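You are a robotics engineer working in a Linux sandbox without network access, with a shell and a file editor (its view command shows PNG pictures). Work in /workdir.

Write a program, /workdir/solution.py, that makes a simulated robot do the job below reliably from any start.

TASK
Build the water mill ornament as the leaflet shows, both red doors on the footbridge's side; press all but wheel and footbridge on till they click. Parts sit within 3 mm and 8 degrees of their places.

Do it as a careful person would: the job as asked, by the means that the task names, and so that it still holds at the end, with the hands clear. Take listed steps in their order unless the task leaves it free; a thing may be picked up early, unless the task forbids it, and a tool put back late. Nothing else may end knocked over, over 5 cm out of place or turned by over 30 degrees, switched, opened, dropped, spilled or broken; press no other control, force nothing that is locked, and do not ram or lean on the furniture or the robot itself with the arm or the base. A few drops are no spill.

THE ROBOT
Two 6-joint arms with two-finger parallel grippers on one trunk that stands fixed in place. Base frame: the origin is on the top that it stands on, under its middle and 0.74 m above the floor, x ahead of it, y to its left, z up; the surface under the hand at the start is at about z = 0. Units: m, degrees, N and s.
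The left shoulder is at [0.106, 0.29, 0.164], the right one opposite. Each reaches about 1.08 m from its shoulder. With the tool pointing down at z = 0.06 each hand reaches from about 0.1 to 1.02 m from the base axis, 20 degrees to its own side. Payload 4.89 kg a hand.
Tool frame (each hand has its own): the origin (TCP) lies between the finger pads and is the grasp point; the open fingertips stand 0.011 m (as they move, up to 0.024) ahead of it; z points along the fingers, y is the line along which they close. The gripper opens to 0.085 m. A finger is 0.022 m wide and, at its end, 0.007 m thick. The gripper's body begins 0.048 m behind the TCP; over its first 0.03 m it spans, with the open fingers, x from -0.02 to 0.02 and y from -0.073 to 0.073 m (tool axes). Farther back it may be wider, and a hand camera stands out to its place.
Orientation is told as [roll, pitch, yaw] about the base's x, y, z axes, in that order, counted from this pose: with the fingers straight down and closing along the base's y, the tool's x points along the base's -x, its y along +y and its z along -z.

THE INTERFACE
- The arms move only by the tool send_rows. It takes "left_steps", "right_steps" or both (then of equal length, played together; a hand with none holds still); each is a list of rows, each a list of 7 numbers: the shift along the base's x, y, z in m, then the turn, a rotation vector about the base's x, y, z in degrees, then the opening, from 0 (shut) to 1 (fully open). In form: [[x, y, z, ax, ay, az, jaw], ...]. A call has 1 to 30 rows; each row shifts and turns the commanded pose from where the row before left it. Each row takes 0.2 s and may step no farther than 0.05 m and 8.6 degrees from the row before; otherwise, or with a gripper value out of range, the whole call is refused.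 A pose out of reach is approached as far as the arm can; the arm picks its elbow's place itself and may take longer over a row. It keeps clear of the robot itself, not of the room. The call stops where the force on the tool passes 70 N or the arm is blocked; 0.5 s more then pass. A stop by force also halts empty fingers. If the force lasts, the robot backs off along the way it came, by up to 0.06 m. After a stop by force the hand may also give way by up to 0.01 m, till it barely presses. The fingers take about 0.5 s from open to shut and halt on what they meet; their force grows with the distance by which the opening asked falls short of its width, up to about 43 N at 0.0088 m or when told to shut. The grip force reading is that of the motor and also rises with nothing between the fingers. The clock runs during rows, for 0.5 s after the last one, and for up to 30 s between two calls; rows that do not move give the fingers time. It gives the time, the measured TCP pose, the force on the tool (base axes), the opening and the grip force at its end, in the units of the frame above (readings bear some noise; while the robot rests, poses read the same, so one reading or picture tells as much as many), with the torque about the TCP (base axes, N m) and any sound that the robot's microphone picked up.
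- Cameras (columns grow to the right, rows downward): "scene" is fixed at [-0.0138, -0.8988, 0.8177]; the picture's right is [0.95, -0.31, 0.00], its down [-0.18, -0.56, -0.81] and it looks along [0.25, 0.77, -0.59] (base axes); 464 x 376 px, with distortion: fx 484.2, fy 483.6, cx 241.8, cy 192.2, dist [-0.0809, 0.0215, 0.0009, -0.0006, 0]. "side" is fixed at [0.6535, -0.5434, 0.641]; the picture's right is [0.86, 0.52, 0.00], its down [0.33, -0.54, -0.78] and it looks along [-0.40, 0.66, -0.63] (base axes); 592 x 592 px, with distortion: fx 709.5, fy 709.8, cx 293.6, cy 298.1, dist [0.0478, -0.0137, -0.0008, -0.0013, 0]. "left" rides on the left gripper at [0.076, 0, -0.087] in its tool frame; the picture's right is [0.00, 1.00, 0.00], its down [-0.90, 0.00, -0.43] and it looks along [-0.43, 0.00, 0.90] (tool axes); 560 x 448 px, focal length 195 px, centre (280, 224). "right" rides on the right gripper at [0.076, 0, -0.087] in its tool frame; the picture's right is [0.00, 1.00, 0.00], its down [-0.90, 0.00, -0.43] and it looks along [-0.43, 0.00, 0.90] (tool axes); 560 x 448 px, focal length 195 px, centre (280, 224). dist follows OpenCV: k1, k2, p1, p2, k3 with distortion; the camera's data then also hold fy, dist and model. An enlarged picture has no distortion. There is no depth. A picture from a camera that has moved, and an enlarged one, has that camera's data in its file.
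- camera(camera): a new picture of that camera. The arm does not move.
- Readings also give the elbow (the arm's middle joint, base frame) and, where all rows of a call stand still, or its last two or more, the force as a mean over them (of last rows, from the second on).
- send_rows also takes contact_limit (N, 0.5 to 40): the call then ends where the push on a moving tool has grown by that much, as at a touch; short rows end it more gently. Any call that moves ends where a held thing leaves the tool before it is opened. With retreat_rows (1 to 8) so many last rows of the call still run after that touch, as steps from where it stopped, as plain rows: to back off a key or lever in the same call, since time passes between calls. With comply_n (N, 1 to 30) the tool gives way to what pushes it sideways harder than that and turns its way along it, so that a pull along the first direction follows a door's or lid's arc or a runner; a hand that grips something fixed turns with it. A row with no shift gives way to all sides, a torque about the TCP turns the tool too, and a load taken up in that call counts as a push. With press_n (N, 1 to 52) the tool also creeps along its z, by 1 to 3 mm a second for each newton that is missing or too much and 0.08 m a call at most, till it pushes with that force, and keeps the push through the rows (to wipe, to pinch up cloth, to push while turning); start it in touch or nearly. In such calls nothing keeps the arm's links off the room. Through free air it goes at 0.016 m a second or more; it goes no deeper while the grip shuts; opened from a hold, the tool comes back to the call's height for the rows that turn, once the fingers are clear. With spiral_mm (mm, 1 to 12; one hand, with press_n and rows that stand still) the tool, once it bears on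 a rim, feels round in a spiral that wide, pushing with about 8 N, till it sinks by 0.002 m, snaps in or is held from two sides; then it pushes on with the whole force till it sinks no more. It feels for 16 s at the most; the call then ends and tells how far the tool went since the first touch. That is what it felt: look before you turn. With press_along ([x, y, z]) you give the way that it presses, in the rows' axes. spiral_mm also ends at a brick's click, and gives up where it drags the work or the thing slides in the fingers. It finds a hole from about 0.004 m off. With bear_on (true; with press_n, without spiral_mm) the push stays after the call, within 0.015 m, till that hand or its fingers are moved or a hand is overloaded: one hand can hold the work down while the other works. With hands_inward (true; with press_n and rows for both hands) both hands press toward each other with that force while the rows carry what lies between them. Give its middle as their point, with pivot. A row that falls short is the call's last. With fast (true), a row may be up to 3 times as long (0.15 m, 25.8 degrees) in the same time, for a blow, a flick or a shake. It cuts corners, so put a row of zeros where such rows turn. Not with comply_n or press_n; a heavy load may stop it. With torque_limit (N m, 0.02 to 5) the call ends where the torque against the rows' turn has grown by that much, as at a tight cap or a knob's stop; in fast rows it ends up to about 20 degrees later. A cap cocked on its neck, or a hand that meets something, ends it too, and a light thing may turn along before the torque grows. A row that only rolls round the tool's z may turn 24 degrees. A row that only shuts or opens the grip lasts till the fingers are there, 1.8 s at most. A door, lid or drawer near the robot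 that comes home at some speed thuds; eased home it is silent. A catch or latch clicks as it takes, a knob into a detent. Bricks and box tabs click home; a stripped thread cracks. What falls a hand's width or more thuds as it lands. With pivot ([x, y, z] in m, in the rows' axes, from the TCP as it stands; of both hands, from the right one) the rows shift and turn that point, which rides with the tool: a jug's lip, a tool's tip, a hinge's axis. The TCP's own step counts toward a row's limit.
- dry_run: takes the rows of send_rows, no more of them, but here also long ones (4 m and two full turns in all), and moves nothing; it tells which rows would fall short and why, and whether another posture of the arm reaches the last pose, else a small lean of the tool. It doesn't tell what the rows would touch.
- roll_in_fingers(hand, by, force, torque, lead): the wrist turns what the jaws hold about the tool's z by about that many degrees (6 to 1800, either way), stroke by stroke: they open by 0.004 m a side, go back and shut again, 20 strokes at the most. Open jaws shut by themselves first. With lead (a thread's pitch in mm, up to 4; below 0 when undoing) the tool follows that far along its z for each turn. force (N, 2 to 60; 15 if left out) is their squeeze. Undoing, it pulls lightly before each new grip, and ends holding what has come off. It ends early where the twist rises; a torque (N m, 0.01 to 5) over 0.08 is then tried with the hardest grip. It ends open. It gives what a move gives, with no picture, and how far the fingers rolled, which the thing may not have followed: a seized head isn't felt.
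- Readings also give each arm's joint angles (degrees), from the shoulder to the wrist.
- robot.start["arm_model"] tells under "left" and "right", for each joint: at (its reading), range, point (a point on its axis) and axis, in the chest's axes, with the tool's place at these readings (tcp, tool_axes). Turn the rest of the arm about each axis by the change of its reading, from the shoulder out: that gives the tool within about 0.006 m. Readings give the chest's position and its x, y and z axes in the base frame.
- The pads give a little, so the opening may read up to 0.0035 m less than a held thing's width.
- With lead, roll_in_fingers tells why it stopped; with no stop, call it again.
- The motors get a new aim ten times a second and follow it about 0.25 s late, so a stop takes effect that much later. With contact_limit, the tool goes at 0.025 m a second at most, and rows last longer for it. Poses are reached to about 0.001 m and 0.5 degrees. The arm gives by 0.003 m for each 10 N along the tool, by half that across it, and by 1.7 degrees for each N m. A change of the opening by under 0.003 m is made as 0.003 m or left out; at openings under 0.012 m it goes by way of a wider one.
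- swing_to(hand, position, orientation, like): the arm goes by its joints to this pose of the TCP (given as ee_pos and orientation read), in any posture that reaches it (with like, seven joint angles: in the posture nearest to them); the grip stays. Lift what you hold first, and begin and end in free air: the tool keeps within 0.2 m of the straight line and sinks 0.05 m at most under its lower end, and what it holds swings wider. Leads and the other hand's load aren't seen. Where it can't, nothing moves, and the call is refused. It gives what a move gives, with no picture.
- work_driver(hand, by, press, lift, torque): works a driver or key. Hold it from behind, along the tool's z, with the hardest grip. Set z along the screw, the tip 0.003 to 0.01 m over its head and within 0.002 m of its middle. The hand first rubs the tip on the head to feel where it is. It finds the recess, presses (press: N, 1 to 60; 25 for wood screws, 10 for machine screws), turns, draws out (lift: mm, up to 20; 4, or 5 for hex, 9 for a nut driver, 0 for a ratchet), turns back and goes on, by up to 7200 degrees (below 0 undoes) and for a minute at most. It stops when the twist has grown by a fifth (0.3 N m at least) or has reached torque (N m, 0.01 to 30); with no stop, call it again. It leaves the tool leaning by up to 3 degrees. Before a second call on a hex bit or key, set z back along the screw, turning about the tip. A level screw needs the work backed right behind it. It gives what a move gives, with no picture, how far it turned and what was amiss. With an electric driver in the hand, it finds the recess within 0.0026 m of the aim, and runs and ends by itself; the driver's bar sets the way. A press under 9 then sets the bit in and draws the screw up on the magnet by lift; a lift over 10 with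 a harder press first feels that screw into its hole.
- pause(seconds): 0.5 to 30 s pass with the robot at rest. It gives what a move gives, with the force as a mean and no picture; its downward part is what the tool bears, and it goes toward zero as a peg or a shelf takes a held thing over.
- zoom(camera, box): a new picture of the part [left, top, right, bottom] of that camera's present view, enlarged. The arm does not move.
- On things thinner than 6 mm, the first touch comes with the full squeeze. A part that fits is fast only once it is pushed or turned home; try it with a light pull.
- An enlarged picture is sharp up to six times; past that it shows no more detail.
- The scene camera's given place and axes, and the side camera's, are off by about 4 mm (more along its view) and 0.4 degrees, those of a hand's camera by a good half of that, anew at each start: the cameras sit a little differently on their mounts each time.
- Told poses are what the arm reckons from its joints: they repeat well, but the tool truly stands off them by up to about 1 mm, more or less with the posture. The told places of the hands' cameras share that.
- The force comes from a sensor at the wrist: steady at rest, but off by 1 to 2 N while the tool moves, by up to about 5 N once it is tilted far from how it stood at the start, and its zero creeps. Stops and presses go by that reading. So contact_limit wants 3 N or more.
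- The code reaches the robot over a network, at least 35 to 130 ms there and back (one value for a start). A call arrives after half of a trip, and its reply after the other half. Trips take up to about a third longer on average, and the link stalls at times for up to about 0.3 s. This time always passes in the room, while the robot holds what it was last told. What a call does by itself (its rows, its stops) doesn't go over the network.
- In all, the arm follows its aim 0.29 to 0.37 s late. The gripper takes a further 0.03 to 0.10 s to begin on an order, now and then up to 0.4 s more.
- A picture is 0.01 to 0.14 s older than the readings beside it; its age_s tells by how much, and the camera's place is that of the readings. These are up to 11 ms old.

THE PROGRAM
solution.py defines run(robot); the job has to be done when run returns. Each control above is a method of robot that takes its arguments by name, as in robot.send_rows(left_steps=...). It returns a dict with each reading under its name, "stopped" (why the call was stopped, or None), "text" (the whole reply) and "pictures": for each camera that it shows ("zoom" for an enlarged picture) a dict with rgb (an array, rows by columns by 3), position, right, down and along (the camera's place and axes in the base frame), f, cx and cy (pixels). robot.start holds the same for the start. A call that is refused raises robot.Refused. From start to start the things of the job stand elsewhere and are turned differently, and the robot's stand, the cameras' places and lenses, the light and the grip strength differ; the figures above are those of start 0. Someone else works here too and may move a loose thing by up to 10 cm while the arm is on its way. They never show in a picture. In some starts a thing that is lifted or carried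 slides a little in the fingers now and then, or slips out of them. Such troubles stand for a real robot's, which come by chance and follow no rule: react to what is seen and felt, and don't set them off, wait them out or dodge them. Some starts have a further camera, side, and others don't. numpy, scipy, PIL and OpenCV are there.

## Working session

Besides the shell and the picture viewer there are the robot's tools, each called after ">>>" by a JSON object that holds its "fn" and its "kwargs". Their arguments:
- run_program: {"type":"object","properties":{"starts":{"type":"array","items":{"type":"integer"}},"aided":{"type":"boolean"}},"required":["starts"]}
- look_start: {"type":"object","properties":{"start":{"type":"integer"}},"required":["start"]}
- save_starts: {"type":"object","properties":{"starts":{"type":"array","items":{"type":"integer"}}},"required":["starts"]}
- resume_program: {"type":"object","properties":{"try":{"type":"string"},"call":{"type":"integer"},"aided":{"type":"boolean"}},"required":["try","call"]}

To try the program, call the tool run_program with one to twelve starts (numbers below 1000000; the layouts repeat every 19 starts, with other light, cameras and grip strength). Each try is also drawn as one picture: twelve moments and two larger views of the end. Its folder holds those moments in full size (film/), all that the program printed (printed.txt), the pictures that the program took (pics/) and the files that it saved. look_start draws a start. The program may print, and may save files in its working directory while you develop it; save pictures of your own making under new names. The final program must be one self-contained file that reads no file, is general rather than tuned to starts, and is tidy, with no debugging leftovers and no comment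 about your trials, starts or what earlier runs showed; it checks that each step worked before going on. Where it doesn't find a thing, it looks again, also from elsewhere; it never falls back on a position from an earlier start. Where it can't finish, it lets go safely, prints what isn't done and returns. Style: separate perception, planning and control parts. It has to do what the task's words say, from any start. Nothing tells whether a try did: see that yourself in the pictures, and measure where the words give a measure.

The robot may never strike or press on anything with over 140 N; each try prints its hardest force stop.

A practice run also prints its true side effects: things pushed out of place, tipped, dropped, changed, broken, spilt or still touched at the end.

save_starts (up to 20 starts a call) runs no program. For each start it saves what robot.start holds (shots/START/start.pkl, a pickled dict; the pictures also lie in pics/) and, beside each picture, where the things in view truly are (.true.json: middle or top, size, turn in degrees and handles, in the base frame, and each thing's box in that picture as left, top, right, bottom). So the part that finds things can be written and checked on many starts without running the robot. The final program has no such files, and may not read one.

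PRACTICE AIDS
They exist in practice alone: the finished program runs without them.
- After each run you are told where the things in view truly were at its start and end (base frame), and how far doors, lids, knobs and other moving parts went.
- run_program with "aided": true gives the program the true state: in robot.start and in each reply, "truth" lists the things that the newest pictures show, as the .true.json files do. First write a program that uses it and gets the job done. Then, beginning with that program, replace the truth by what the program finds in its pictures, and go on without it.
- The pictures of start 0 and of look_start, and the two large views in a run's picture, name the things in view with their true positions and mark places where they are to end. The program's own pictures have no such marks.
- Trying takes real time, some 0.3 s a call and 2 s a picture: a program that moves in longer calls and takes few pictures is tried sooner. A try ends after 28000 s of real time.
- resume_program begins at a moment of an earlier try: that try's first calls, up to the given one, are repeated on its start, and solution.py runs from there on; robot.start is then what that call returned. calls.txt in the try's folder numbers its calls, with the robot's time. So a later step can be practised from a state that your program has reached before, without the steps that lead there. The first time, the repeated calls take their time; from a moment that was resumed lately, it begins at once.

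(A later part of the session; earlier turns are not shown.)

```bash
cd /workdir; cat src/50_kin* src/55_plan*
```

```text
# ---------------------------------------------------------------------------
# Planning: the arm's kinematics
# ---------------------------------------------------------------------------

DOWN = np.diag([-1.0, 1.0, -1.0])
CAMERA_AXES = turn(EY, -25.5) @ turn(EZ, 90)
ARM_FOOT = np.array([0.06, -0.42, 0.164])
UPPER_ARM, FOREARM, SIDEWAYS, WRIST, HAND = 0.425, 0.392, 0.134, 0.100, 0.242


def tool_turn(yaw, pitch=0.0):
    """The tool's axes; a positive pitch leans its back away from its camera."""
    return turn(EZ, yaw) @ turn(EY, pitch) @ DOWN


def solve_arm(hand, tool):
    """Joint angles (elbow up) and the joints' places from shoulder to wrist, or None out of reach."""
    mirror = np.array([1.0, -1.0 if hand == "left" else 1.0, 1.0])
    along, across = tool.R[:, 2] * mirror, tool.R[:, 0] * mirror
    wrist = tool.p * mirror - HAND * along - ARM_FOOT
    radius = np.hypot(wrist[0], wrist[1])
    if radius < SIDEWAYS + 0.03:
        return None
    pan = np.arctan2(wrist[1], wrist[0]) - np.arcsin(SIDEWAYS / radius)
    out, side = np.array([np.cos(pan), np.sin(pan), 0]), np.array([-np.sin(pan), np.cos(pan), 0])
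    dip = np.arctan2(-along @ out, -along[2])
    link = np.cos(dip) * out - np.sin(dip) * EZ
    knuckle = wrist - WRIST * link
    bend = ((knuckle @ out) ** 2 + knuckle[2] ** 2 - UPPER_ARM ** 2 - FOREARM ** 2) / (2 * UPPER_ARM * FOREARM)
    if not -0.95 < bend < 0.99:
        return None
    elbow = np.arccos(bend)
    lift = np.arctan2(knuckle @ out, knuckle[2]) - np.arctan2(FOREARM * np.sin(elbow), UPPER_ARM + FOREARM * bend)
    roll = np.arctan2(-link @ (tool.R[:, 1] * -mirror * mirror[1]), -link @ across)
    angles = np.degrees([pan, lift, elbow, lift + elbow - dip, np.arccos(along @ side), roll])
    joint = UPPER_ARM * (np.sin(lift) * out + np.cos(lift) * EZ)
    places = np.array([0.138 * side, joint + 0.138 * side, joint, knuckle - 0.127 * side, knuckle, wrist])
    return angles, (places + ARM_FOOT) * mirror


def lean_and_yaw(R):
    lean = swing(-EZ, R[:, 2])
    return Rotation.from_matrix(lean).as_rotvec(), heading((lean.T @ R @ DOWN)[:, 0])


def straight_path(hand, start, goal, step, turn_step):
    """Poses from start to goal, turning the way round that the wrist's roll allows; None if there is none."""
    (lean0, yaw0), (lean1, yaw1) = lean_and_yaw(start.R), lean_and_yaw(goal.R)
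    short = (yaw1 - yaw0 + 180) % 360 - 180
    for sweep in sorted((short, short - 360, short + 360), key=abs):
        degrees = abs(sweep) + np.degrees(np.linalg.norm(lean1 - lean0))
        count = int(np.ceil(max(1, np.linalg.norm(goal.p - start.p) / step, degrees / turn_step)))
        path = [Pose(start.p + (goal.p - start.p) * t,
                     Rotation.from_rotvec(lean0 + (lean1 - lean0) * t).as_matrix() @ tool_turn(yaw0 + sweep * t))
                for t in np.linspace(0, 1, count + 1)]
        arms = [solve_arm(hand, pose) for pose in path]
        if None not in arms:
            rolls = np.array([angles[5] for angles, _ in arms])
            if np.abs(np.diff(rolls)).max() < 90 and np.abs(rolls).max() < 174.5:
                return path
    return None


def path_through(hand, poses, step=0.04, turn_step=7.5):
    legs = [straight_path(hand, a, b, step, turn_step) for a, b in zip(poses, poses[1:])]
    return None if None in legs else poses[:1] + [pose for leg in legs for pose in leg[1:]]
# ---------------------------------------------------------------------------
# Planning: grips, places to put things, viewpoints and paths
# ---------------------------------------------------------------------------

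HANDS = ("right", "left")
PARKED = {"left": Pose((0.42, 0.31, 0.6), DOWN), "right": Pose((0.42, -0.31, 0.6), DOWN)}
LOOKOUT, STANDOFF, HOVER = 0.38, 0.07, 0.022
COMFORT, LIMB_RADIUS, HEADROOM = 4 * MM, 0.056, 0.015
BARRED = 1e6

# `tool` is the tool's pose in the part's frame while the part is at `start`; `width` and `gap` are in mm.
Grip = collections.namedtuple("Grip", "cost start tool width gap")
Move = collections.namedtuple("Move", "cost hand part grip goal")


@functools.lru_cache(maxsize=None)
def parked_arm(hand):
    """Bodies that stand for an arm while it waits."""
    places = np.vstack([ARM_FOOT * [1, -1 if hand == "left" else 1, 0], solve_arm(hand, PARKED[hand])[1]]) / MM
    cube = np.array(list(itertools.product((-55, 55), repeat=3)))
    links = [Solid(np.vstack([a + cube, b + cube])) for a, b in zip(places, places[1:])]
    return [(Shape(links, spacing=12.0), Pose()), (hand_shape(85), PARKED[hand])]


@functools.lru_cache(maxsize=None)
def pad_places(pinch):
    """Every way to lay the pads on a pinch: tool axes, fingertips' middle, cost, and a label for near-equal ways."""
    ranges, closing = np.array([pinch.x, pinch.y, pinch.z], float), np.eye(3)[pinch.axis]
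    half = np.diff(ranges)[:, 0] / 2 * (1 - closing)
    patch = np.unique(list(itertools.product(*np.linspace(-half, half, 15).T)), axis=0)
    rows = []
    for number, spin in enumerate(turns(closing, 48)):
        along = spin @ np.roll(closing, 1)
        across = np.cross(closing, along)
        u, w = patch @ across, patch @ along
        sides = 2.0 * np.arange(-int(u.max() / 2) - 3, int(u.max() / 2) + 4)
        side, depth = (grid.reshape(-1, 1) for grid in np.meshgrid(sides, np.arange(w.min() + 2, w.max() + 12, 0.5)))
        touched = (np.abs(u - side) < 9.5) & (w < depth - 1.5) & (w > depth - 36)
        share = touched / np.maximum(touched.sum(1, keepdims=True), 1)
        mean_u, mean_w = share @ u, share @ w
        span = np.sqrt(12 * np.maximum(share @ (u * u + w * w) - mean_u ** 2 - mean_w ** 2, 0))
        side, depth = side[:, 0], depth[:, 0]
        cost = 20 / (span + 0.1) + 0.05 * np.abs(mean_u - side) + 0.04 * np.hypot(mean_u, mean_w) + 0.015 * (depth - w.min())
        label = (number * 40 + np.rint(side / 6) + 20) * 40 + np.rint(depth / 4) + 20
        tips = (ranges.mean(1) + side[:, None] * across + depth[:, None] * along) * MM
        axes = np.broadcast_to(np.c_[across, closing, along], (len(tips), 3, 3))
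        rows.append([column[span > 3.5] for column in (axes, tips, cost + pinch.cost, label)])
    return [np.concatenate(column) for column in zip(*rows)]


def levelled(part, pose):
    """Equal poses of a round part in which its pinches lie level; the pose itself for other parts."""
    if part.axle is None:
        return [pose]
    up = pose.R[2]
    if abs(up @ part.axle) > 0.85:
        return [pose @ Pose(R=spin) for spin in part.spins]
    x = unit(np.cross(part.axle, up))
    return [pose @ Pose(R=np.c_[x, np.cross(EZ, x), EZ] if part.axle is EZ else np.c_[x, EY, np.cross(x, EY)])]


def grips_between(part, start, goal, seating):
    """Grips that keep the fingers off the floor and the hand steep enough at both poses, best first."""
    grips = []
    for pinch, pose in itertools.product(part.pinches, levelled(part, start)):
        axes, tips, cost, labels = pad_places(pinch)
        width = float(np.diff((pinch.x, pinch.y, pinch.z)[pinch.axis])[0])
        for end, seated in ((pose, False), (goal, seating)):
            rise = end.R[2] @ axes
            lean = np.degrees(np.arccos(np.clip(-rise[:, 2], -1, 1)))
            height = (tips @ end.R[2] - (part.shape.corners @ end.R[2]).min()) / MM
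            height -= np.abs(rise[:, :2]) @ [11, width / 2 + 12]
            cost = cost + (lean / (14 if seated else 35)) ** 2 + BARRED * ((lean > 61) | (height < 1.1))
            cost = cost + (0.25 * np.maximum(5 - height, 0) if seated else 0.15 * np.maximum(2.5 - height, 0))
        order = np.flatnonzero(cost < 16)
        order = order[np.argsort(cost[order])]
        for k in order[np.unique(labels[order], return_index=True)[1]]:
            tool = Pose(tips[k], axes[k]).backed(fingertip(width * MM))
            grips += [Grip(cost[k] + extra, pose, tool @ Pose(R=flip), width, gap)
                      for flip in turns(EZ, 2) for gap, extra in ((5, 0.0), (2.5, 0.7))]
    return sorted(grips, key=first)[:1500]


def has_slack(hand, tool):
    """Whether the arm is short enough of its limits to come and go there."""
    arms = [solve_arm(hand, pose) for pose in (tool, Pose((*tool.p[:2], max(tool.p[2], 0.24)), tool.R))]
    return all(arm is not None and 22 < arm[0][2] < 156 and abs(arm[0][5]) < 170 for arm in arms)


def level_way(start, goal):
    """Level poses on the board, evenly spaced from the start's place and heading to the goal's."""
    yaw = heading(start.R[:, 0])
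    sweep = (heading(goal.R[:, 0]) - yaw + 180) % 360 - 180
    return [Pose((*(start.p + share * (goal.p - start.p))[:2], BOARD_TOP), turn(EZ, yaw + share * sweep))
            for share in np.linspace(0, 1, 7)]


class Planner:
    """Chooses among the ways to do a thing in the scene as it is known."""

    def __init__(self, scene):
        self.scene = scene
        self.hand = HANDS[0]
        self.mishaps = []

    def reaches(self, hand, tool, bodies, opening_mm=85):
        """Whether the arm can take this pose with its links clear of everything."""
        arm = solve_arm(hand, tool)
        if arm is None or arm[1][3:, 2].min() < LIMB_RADIUS + 0.02:
            return False
        idle = parked_arm(HANDS[hand == HANDS[0]])
        limbs = np.vstack([points_along(a, b, 0.03) for a, b in zip(arm[1][2:], arm[1][3:])] + [arm[1][3:]])
        return (all(shape.distance(pose.inverse()(limbs), LIMB_RADIUS) >= LIMB_RADIUS for shape, pose in bodies + idle)
                and clearance(hand_shape(opening_mm), tool, idle, HEADROOM) >= HEADROOM)

    def strain(self, hand, tool, shut, wide, bodies):
        """The cost of working at a tool pose, with the fingers between two openings (mm)."""
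        shut, wide = hand_shape(round(shut)), hand_shape(round(wide))
        tests = ((wide, tool), (shut, tool), (wide, tool.backed(STANDOFF / 2)), (wide, tool.backed(STANDOFF)))
        if not has_slack(hand, tool) or any(clearance(*test, bodies, 1 * MM) < 0.8 * MM for test in tests):
            return BARRED
        if not all(has_slack(hand, pose) and self.reaches(hand, pose, bodies) for pose in (tool, tool.backed(STANDOFF))):
            return BARRED
        room = clearance(wide, tool.shifted(COMFORT * EZ), bodies, COMFORT)
        repeats = sum(hand == other and np.all(np.less(tool.gap(pose), (0.02, 20))) for other, pose in self.mishaps)
        return 0.9 * (COMFORT - room) / MM + 2.5 * repeats

    def grip_strain(self, hand, grip, pose, bodies):
        return self.strain(hand, pose @ grip.tool, grip.width, grip.width + 2 * grip.gap, bodies)

    def has_room(self, part, grip, tool):
        """Whether the hand, with the part sitting in it as it now does, fits at this pose."""
        hand = hand_shape(round(grip.width + 2 * grip.gap))
        return solve_arm(self.hand, tool) is not None and clearance(hand, tool, self.scene.bodies(part), MM) > -0.5 * MM

    def best_move(self, part, grips, goals, bodies, picks, hands=HANDS, onward=lambda goal: True):
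        """The cheapest way to take a part with one of the grips to one of the goals; `picks` keeps what is tested."""
        best = Move(BARRED, None, part, None, None)
        for grip, hand in itertools.product(grips, sorted(hands, key=lambda hand: hand != self.hand)):
            if grip.cost > best.cost - 0.6:
                break
            cost = grip.cost + (0 if hand == self.hand else 4)
            if cost < best.cost and (hand, id(grip)) not in picks:
                own = clearance(hand_shape(round(grip.width + 2)), grip.start @ grip.tool, [(part.shape, grip.start)], MM)
                picks[hand, id(grip)] = self.grip_strain(hand, grip, grip.start, bodies) if own > 0.6 * MM else BARRED
            cost += picks.get((hand, id(grip)), BARRED)
            for swivel, goal in sorted(((grip.start.gap(goal)[1] / 400, goal) for goal in goals if cost < best.cost), key=first):
                if cost + swivel < best.cost:
                    total = cost + swivel + self.grip_strain(hand, grip, goal, bodies)
                    if total < best.cost and onward(goal):
                        best = Move(total, hand, part, grip, goal)
        return best if best.hand else None

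    def free_spots(self, part, bodies, count=4):
        """Points on the board with room round them, best first."""
        grid = np.array(list(itertools.product(np.arange(-0.26, 0.261, 0.02), np.arange(-0.1, 0.101, 0.02), [0.015])))
        points = self.scene.board(grid)
        room = np.min([shape.distances(pose.inverse()(points)) for shape, pose in bodies if shape is not BOARD], 0)
        away = np.linalg.norm(points - self.scene.poses[part].p, axis=1) + 2 * np.abs(grid[:, 0])
        cost = np.where(room > part.shape.radius + 0.008, away - 12 * np.minimum(room, part.shape.radius + 0.05), BARRED)
        spots = []
        while len(spots) < count and cost.min() < BARRED:
            spots.append(points[cost.argmin()])
            cost[np.linalg.norm(points - spots[-1], axis=1) < 0.06] = BARRED
        return spots

    def put_aside(self, part, start, bodies, rests, onward=lambda goal: True, keep_off=(), grips=None, hands=HANDS):
        """A move that leaves the part at a free spot, in the first of these attitudes that works."""
        for rest in rests:
            attitude = levelled(part, Pose(R=rest))[0]
            options, picks = grips or grips_between(part, start, attitude, False), {}
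            for spot in self.free_spots(part, bodies + list(keep_off)) if options else ():
                goals = [self.scene.set_down(part, spin @ attitude.R, spot) for spin in turns(EZ, 12)]
                move = self.best_move(part, options, goals, bodies, picks, hands, functools.cache(onward))
                if move:
                    return move
        return None

    def route(self, part, start, bodies, stops, limit=9):
        """The first move of a way to the part's seat that sets it down so many times in between."""
        if stops == 0:
            seats = [self.scene.seat(part) @ Pose(R=same) for same in part.same]
            grips = [grip for grip in grips_between(part, start, seats[0], True) if grip.cost < limit]
            return self.best_move(part, grips, seats, bodies, {})
        return self.put_aside(part, start, bodies, part.rests[:1] if stops == 1 and part is not WHEEL else part.rests,
                              lambda goal: self.route(part, goal, bodies, stops - 1))

    def next_move(self, part):
        """The next move towards seating a part; it may be one that takes a neighbour out of the way."""
        start, bodies = self.scene.poses[part], self.scene.bodies(part)
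        for stops, limit in ((0, 9), (1, 9), (2, 9), (0, 16)):
            move = self.route(part, start, bodies, stops, limit)
            if move:
                return move
        places = (start(part.shape.middle), self.scene.seat(part).p)
        loose = [other for other in STEPS if other in self.scene.poses and other not in self.scene.built + [part]]
        nearness = lambda other: other.shape.distances(self.scene.poses[other].inverse()(places)).min()
        for other in sorted(loose, key=nearness)[:3]:
            move = nearness(other) < 0.07 and self.clear_away(other, [(other.shape, self.scene.poses[other])])
            if move:
                return move
        raise Setback(f"no way to take the {part.name}")

    def clear_away(self, part, keep_off):
        return self.put_aside(part, self.scene.poses[part], self.scene.bodies(part), part.rests, keep_off=keep_off)

    def way_down(self, load):
        """Where the part in the hand can be left."""
        part, grip = load.part, load.grip._replace(tool=load.held.inverse())
        rests = sorted([grip.start.R] + part.rests, key=lambda rest: angle_between(rest[2], grip.start.R[2]))
        bodies = self.scene.bodies(part)
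        for rest, spot in itertools.product(rests, self.free_spots(part, bodies)):
            goals = [self.scene.set_down(part, spin @ rest, spot) for spin in turns(EZ, 12)]
            cost, goal = min(((self.grip_strain(self.hand, grip, goal, bodies), goal) for goal in goals), key=first)
            if cost < BARRED:
                return goal
        raise Setback(f"nowhere to put the {part.name} down")

    def pressing_pose(self, part):
        """The hand, and its pose with the fingertips on the seated part."""
        push, pose, options = part.push, self.scene.poses[part], []
        for hand, yaw, pitch in itertools.product(HANDS, push.headings, (0, 7, -7, 14, -14, 21, -21)):
            tool = Pose(pose(np.multiply(push.point, MM)), tool_turn(heading(pose.R[:, 0]) + yaw, pitch))
            tool = tool.backed(fingertip(push.opening * MM))
            cost = (pitch / 10) ** 2 + (0 if hand == self.hand else 4) + abs(lean_and_yaw(tool.R)[1]) / 200
            options.append((cost, hand, tool))
        best = (BARRED, None, None)
        for cost, hand, tool in sorted(options, key=first):
            if cost < best[0]:
                cost += self.strain(hand, tool, push.opening, push.opening, self.scene.bodies(part))
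                best = min(best, (cost, hand, tool), key=first)
        if best[1] is None:
            raise Setback(f"no way to press the {part.name}")
        return best[1:]

    def base_is_borne(self, pose, margin):
        """Whether the board lies under every point at which the base is pressed."""
        points = [(0, 0, 0)] + [part.seat for part in STEPS if part.push and part not in self.scene.clicked]
        return self.scene.board_margin(pose(np.multiply(points, MM))).min() > margin

    def base_move(self):
        """A low slide that brings the base onto the board, or a move that clears its way."""
        start, fixed = self.scene.poses[BASE], self.scene.bodies(BASE, *STEPS)
        loose = [part for part in STEPS if part in self.scene.poses and part not in self.scene.built]
        things = [(part.shape, self.scene.poses[part]) for part in loose] + [body for body in fixed if body[0] is not BOARD]
        points = [pose(shape.skin[::3]) for shape, pose in things]
        points = [np.vstack([own[own[:, 2] < 0.08], [9, 9, 0]]) * [1, 1, 0] for own in points]
        firsts, points = np.cumsum([0] + [len(own) for own in points[:-1]]), np.vstack(points)
        rim = ConvexHull(BASE.shape.corners[:, :2]).equations
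        gaps = lambda pose: np.minimum.reduceat((pose.inverse()(points)[:, :2] @ rim[:, :2].T + rim[:, 2]).max(1), firsts)
        tight, options = np.minimum(gaps(level_way(start, start)[0]) - 1 * MM, 6 * MM), []
        for x, y, yaw in itertools.product(np.arange(-0.15, 0.181, 0.01), np.arange(-0.12, 0.121, 0.02), range(-90, 91, 10)):
            goal = Pose(start.p + (x, y, 0), turn(EZ, heading(start.R[:, 0]) + yaw))
            if self.base_is_borne(goal, 0.018):
                way = level_way(start, goal)[1:]
                room = np.array([gaps(pose) for pose in way])
                blocked = (room.min(0) < tight) | (room[-1] < 10 * MM)
                if not blocked[len(loose):].any():
                    crowding = np.clip(0.03 - room[-1], 0, 0.02).sum()
                    options.append((np.hypot(x, y) + abs(yaw) / 1200 + 0.08 * blocked.sum() + crowding, way, blocked))
        for _, way, blocked in sorted(options, key=first)[:40]:
            if blocked.any():
                move = self.clear_away(loose[blocked.argmax()], [(BASE.shape, pose) for pose in way])
            else:
                move = self.best_move(BASE, grips_between(BASE, start, way[-1], True), way[-1:], self.scene.bodies(BASE), {})
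            if move:
                return move
        raise Setback("no way to bring the base onto the board")

    def viewpoint(self, mount, tool, part, bearing):
        """A tool pose from which the camera sees the part from above and about that bearing."""
        pose, bodies = self.scene.poses[part], self.scene.bodies(part)
        middle, options = pose(part.shape.middle), []
        for off, out, up in itertools.product((0, 20, -20, 40, -40, 70, -70), (0.13, 0.08), (0.25, 0.3)):
            eye = middle + turn(EZ, bearing + off) @ EX * out + up * EZ
            hidden = 1 - in_sight(pose(part.shape.swatches.points[::20]) + MM * EZ, eye, bodies).mean()
            for R in (tool_turn(yaw) for yaw in range(0, 360, 30)):
                view = Pose(eye - R @ mount.p, R)
                x, y, z = (view @ mount).inverse()(middle)
                if abs(x / z) < 0.9 and -0.8 < y / z < 0.05:
                    cost = abs(off) / 25 - 25 * (out - up) + 8 * hidden + tool.gap(view)[1] / 150
                    options.append((cost, view))
        return next((view for _, view in sorted(options, key=first) if self.is_free(view)), None)

    def round_views(self, mount, point):
        """Upright tool poses, a quarter turn apart, that have the camera nearly over the point."""
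        tools = []
        for yaw in (0, 90, 180, -90):
            options = [Pose(point + height * EZ + R @ (0.05 * EX - mount.p * [1, 1, 0]), R) for height in np.arange(0.13, 0.3, 0.03)
                       for R in (tool_turn(yaw), tool_turn(yaw + 20), tool_turn(yaw - 20))]
            tools += itertools.islice(filter(self.is_free, options), 1)
        return tools

    def is_free(self, tool):
        """Whether the working hand has ample room at this pose."""
        bodies = self.scene.bodies()
        return (has_slack(self.hand, tool) and self.reaches(self.hand, tool, bodies)
                and clearance(hand_shape(85), tool, bodies, HEADROOM) >= HEADROOM
                and not any(hand == self.hand and tool.gap(pose)[0] < 0.03 for hand, pose in self.mishaps))

    def crossing(self, start, goal, opening_mm, load):
        """Poses from above the start to above the goal that clear the tallest part and everything else."""
        bodies = self.scene.bodies(load and load.part)
        riders = [(hand_shape(opening_mm), Pose())] + ([(load.part.shape, load.held)] if load else [])
        tallest = max([0.08] + [pose(part.shape.corners)[:, 2].max() for part, pose in self.scene.poses.items()
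                                if not load or part is not load.part])
        lowest = lambda tool: min((tool @ at)(shape.corners)[:, 2].min() for shape, at in riders)
        clear = lambda tool: all(clearance(shape, tool @ at, bodies, HEADROOM) > 0.008 for shape, at in riders)
        centre = self.scene.board.p
        for height in np.arange(0.1, 0.42, 0.02):
            ends = [Pose((*end.p[:2], max(height, end.p[2])), end.R) for end in (start, goal)]
            detours = [[]] + [[Pose((*centre[:2], height + 0.03), tool_turn(lean_and_yaw(end.R)[1])) for end in ends]]
            for via in detours if min(map(lowest, ends)) > tallest + HEADROOM else ():
                path = path_through(self.hand, [ends[0]] + via + [ends[1]])
                if path and min(map(lowest, path)) > tallest + HEADROOM and all(map(clear, path[1:-1])):
                    if all(self.reaches(self.hand, tool, bodies) for tool in path[1:-1]):
                        return path
        raise Setback("no clear path")
```

```bash
cd /workdir; cat src/70_control* src/75_eyes*
```

```text
# ---------------------------------------------------------------------------
# Control: the arms
# ---------------------------------------------------------------------------

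FULL_OPENING = 85.3
STILL = np.zeros(6)

# The part in the hand; `held` is its pose in the tool's frame.
Load = collections.namedtuple("Load", "part grip held")


class Rig:
    """The robot, its latest readings, and how many clicks it has heard."""

    def __init__(self, robot):
        self.robot, self.readings, self.clicks = robot, dict(robot.start), 0

    def call(self, control, **arguments):
        try:
            reply = getattr(self.robot, control)(**arguments)
        except self.robot.Refused as refusal:
            raise Setback(f"{control} was refused: {refusal}") from refusal
        self.readings.update(reply)
        self.clicks += any(line.startswith("heard") and "snap" in line for line in reply["text"].splitlines())
        return reply


class Arm:
    """One arm with its gripper and its camera."""

    def __init__(self, rig, hand):
        self.rig, self.hand, self.jaw = rig, hand, 1.0
        self.lens = rig.robot.start["pictures"][hand]
        self.mount = Pose(self.pose.inverse()(self.lens["position"]), CAMERA_AXES)
        self.tint, self.calibrated = None, False

    @property
    def pose(self):
        turned = Rotation.from_euler("xyz", self.rig.readings[f"{self.hand}_orientation"], degrees=True)
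        return Pose(self.rig.readings[f"{self.hand}_ee_pos"], turned.as_matrix() @ DOWN)

    @property
    def opening_mm(self):
        return round(self.rig.readings[f"{self.hand}_opening"] / MM)

    def play(self, steps, **options):
        """Plays steps (shift and turn). Returns why they were cut short, if they were."""
        rows = [[float(x) for x in (*step, self.jaw)] for step in steps]
        for start in range(0, len(rows), 30):
            stopped = self.rig.call("send_rows", **{f"{self.hand}_steps": rows[start:start + 30]}, **options)["stopped"]
            if stopped:
                return stopped
        return None

    def follow(self, goals, step, turn_step, **options):
        path = path_through(self.hand, [self.pose, *goals], step, turn_step)
        if path is None:
            raise Setback("a pose is out of reach")
        steps = [np.r_[b.p - a.p, Rotation.from_matrix(b.R @ a.R.T).as_rotvec(degrees=True)] for a, b in zip(path, path[1:])]
        return self.play(steps + [STILL], **options)

    def move(self, *goals, step=0.04):
        """Goes through free air."""
        stopped = self.follow(goals, step, 7.5)
        distance, angle = self.pose.gap(goals[-1])
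        if stopped or distance > 5 * MM or angle > 3:
            raise Setback(f"the {self.hand} hand did not get there: {stopped or 'it fell short'}")

    def feel_to(self, goal, step=0.004, limit=4.0):
        """Goes slowly until it is there or has been stopped twice in one place. Returns whether it was stopped."""
        for _ in range(8):
            before = self.pose
            stopped = self.follow([goal], step, 2.0, contact_limit=limit)
            if self.pose.gap(before)[0] < 0.8 * MM or (not stopped and self.pose.gap(goal)[0] < 1.5 * MM):
                break
            step = min(step, 0.002)
        return bool(stopped)

    def trim(self, goal):
        """Takes out what the arm stands off a pose sideways."""
        for _ in range(3):
            if np.linalg.norm((goal.p - self.pose.p)[:2]) > 0.3 * MM:
                self.move(goal)

    def set_opening(self, opening_mm):
        self.jaw = min(opening_mm / FULL_OPENING, 1.0)
        self.play([STILL] * 3)

    def press(self, forces, enough, **options):
        """Bears straight down on what the hand touches, with one force after another until it is enough."""
        bear = functools.partial(self.play, [STILL] * 4, press_along=[0, 0, -1])
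        if not enough():
            for force in forces:
                bear(press_n=force, **(options or {"comply_n": 3}))
                if enough():
                    break
            bear(press_n=2, comply_n=2)

    def whole_picture(self):
        return self.rig.call("camera", camera=self.hand)["pictures"][self.hand]

    def picture_of(self, points, margin, tiles=1):
        """A picture enlarged to just take in the points, put together from tiles by tiles pieces."""
        size, local = np.array(self.lens["rgb"].shape[1::-1], float), (self.pose @ self.mount).inverse()(points)
        scale = self.lens["f"] / np.maximum(local[:, 2:], 0.02)
        low = np.clip(((local[:, :2] - margin) * scale).min(0) + size / 2, 0, size)
        high = np.clip(((local[:, :2] + margin) * scale).max(0) + size / 2, 0, size)
        span = size * np.clip(((high - low) / size).max(), 1 / 6, 1)
        corner = np.clip((low + high - span) / 2, 0, size - span)
        boxes = [[(np.tile(corner, 2) + np.tile(span / tiles, 2) * (i, j, i + 1, j + 1)).tolist() for i in range(tiles)]
                 for j in range(tiles)]
        pieces = [[self.rig.call("zoom", camera=self.hand, box=box)["pictures"]["zoom"] for box in row] for row in boxes]
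        return {**pieces[0][0], "rgb": np.vstack([np.hstack([piece["rgb"] for piece in row]) for row in pieces])}


class Mover:
    """Takes the working hand from place to place, with its load, while the other waits."""

    def __init__(self, robot, planner):
        self.rig, self.planner, self.load = Rig(robot), planner, None
        self.arms = {hand: Arm(self.rig, hand) for hand in HANDS}

    @property
    def arm(self):
        return self.arms[self.planner.hand]

    def park(self, hand):
        arm = self.arms[hand]
        arm.move(Pose((*arm.pose.p[:2], max(arm.pose.p[2], LOOKOUT)), arm.pose.R), PARKED[hand])

    def change_hands(self, hand):
        self.travel(PARKED[self.planner.hand])
        self.planner.hand = hand

    def travel(self, goal):
        """Goes up, across, and by feel down to the goal."""
        path = self.planner.crossing(self.arm.pose, goal, self.arm.opening_mm, self.load)
        self.arm.move(path[0], *path, step=0.03 if self.load else 0.04)
        if path[-1].p[2] > goal.p[2] + MM:
            self.reach(goal)

    def reach(self, goal):
        """Goes by feel to a pose that should be free."""
        self.arm.feel_to(goal)
        if self.arm.pose.gap(goal)[0] > 3 * MM:
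            self.note_mishap(goal)
            raise Setback("something is in the way")

    def note_mishap(self, tool):
        self.planner.mishaps.append((self.planner.hand, tool))
# ---------------------------------------------------------------------------
# Control: looking
# ---------------------------------------------------------------------------


class Eyes:
    """Brings the working hand's camera where it can see, and keeps the scene up to date."""

    def __init__(self, mover):
        self.mover, self.planner, self.scene = mover, mover.planner, mover.planner.scene
        self.lookouts = itertools.cycle([(0.34, 0.0), (0.3, 0.1), (0.3, -0.1), (0.42, 0.0)])

    def view_of(self, picture):
        arm, load = self.mover.arm, self.mover.load
        screens = [(gripper_shape(arm.opening_mm), arm.pose)] + ([(load.part.shape, arm.pose @ load.held)] if load else [])
        return View(picture, arm.pose, arm.mount, arm.tint, screens)

    def look_at(self, part, pose, margin=0.015):
        picture = self.mover.arm.picture_of(pose(part.shape.corners), margin)
        return self.view_of(picture).among(self.scene.parts(part))

    def first_look(self):
        """Finds what stays put: the board, the leaflet and the clutter beside them."""
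        for hand in HANDS[::-1]:
            self.mover.park(hand)
        self.mover.arm.move(Pose((*next(self.lookouts), LOOKOUT), DOWN))
        view = self.take_tint()
        board = find_board(view)
        leaflet = find_leaflet(view, board)
        if leaflet is None:
            raise Setback("the leaflet is not in sight")
        self.scene.board, self.scene.leaflet, self.scene.clutter = board, leaflet, find_clutter(view, board)

    def take_tint(self):
        view = self.view_of(self.mover.arm.whole_picture())
        view.tint = self.mover.arm.tint = find_tint(view)
        return view

    def overview(self, aside=0.0):
        centre = self.scene.board.p + aside * EY
        self.mover.travel(Pose(centre + (0.01, 0, LOOKOUT), DOWN))
        if self.mover.arm.tint is None:
            self.take_tint()
        area = centre + list(itertools.product((-0.26, 0.2), (-0.34, 0.34), [0]))
        return self.view_of(self.mover.arm.picture_of(area, 0.0, tiles=2))

    def survey(self):
        """Checks on every part, and looks for the missing ones from further places."""
        load = self.mover.load
        sought = [part for part in [BASE, WHEEL_REST] + STEPS if not (load and part is load.part)]
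        for aside in (0.0, 0.17, -0.17):
            view = self.overview(aside)
            revise(self.scene, view, sought[:1])
            if BASE in self.scene.poses and not self.mover.arm.calibrated and not load:
                self.calibrate()
                view.camera = view.tool @ self.mover.arm.mount
            if not aside:
                refit_fixtures(self.scene, view)
            revise(self.scene, view, sought[1:])
            if all(part in self.scene.poses for part in sought):
                return

    def calibrate(self):
        """Finds the camera's true place on the hand from views of the base all round."""
        arm, pose, views = self.mover.arm, self.scene.poses[BASE], []
        for tool in self.planner.round_views(arm.mount, pose.p):
            self.mover.travel(tool)
            views.append(self.view_of(arm.picture_of(pose(BASE.shape.corners), 0.01)))
        if len(views) < 3:
            raise Setback("no room to look at the base from all round")
        arm.mount, pose, arm.calibrated = mount_from_base(self.scene, views, arm.mount)
        self.scene.place(BASE, pose)

    def use(self, hand):
        """Makes that hand the working one."""
        if hand != self.planner.hand:
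            self.mover.change_hands(hand)
            if not self.mover.arm.calibrated:
                self.survey()

    def inspect(self, part):
        """Finds exactly how a part lies, from two close views or as many as it takes."""
        if part not in self.scene.poses:
            raise Setback(f"the {part.name} is not in sight")
        known, views = self.scene.poses[part], []
        axis = known.R[:, 0] if abs(known.R[2, 0]) < 0.7 else known.R[:, 2]
        for bearing in (40, 220, 130, 310):
            tool = self.planner.viewpoint(self.mover.arm.mount, self.mover.arm.pose, part, heading(axis) + bearing)
            if tool:
                self.mover.travel(tool)
                views.append(self.look_at(part, known))
            if tool and len(views) > 1:
                pose, sure = identify(part, views, self.scene)
                if pose is None:
                    break
                if sure:
                    return self.scene.place(part, pose, exact=True)
        self.scene.forget(part)
        raise Setback(f"the {part.name} is not as it seemed")

    def pinpoint(self, part, pose):
        """The part's pose as the hand sees it from where it is now."""
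        found = pinpoint(part, pose, self.look_at(part, pose))
        if found is None:
            self.scene.forget(part)
            raise Setback(f"the {part.name} is no longer where it was")
        return found

    def check_surroundings(self):
        """Makes sure that nothing in sight has left its place, perhaps for one in the hand's way."""
        view = self.view_of(self.mover.arm.whole_picture())
        for part, pose in self.scene.poses.items():
            if part not in self.scene.built and has_gone(part, pose, view):
                self.scene.forget(part)
                raise Setback(f"the {part.name} has been moved")

    def check_load(self):
        """Makes sure that the part is still in the hand, and notes how it sits there."""
        arm, load = self.mover.arm, self.mover.load
        view = self.look_at(load.part, arm.pose @ load.held)
        view.screens = view.screens[:1]
        self.mover.load = load._replace(held=place_in_hand(load.part, load.held, view))
```

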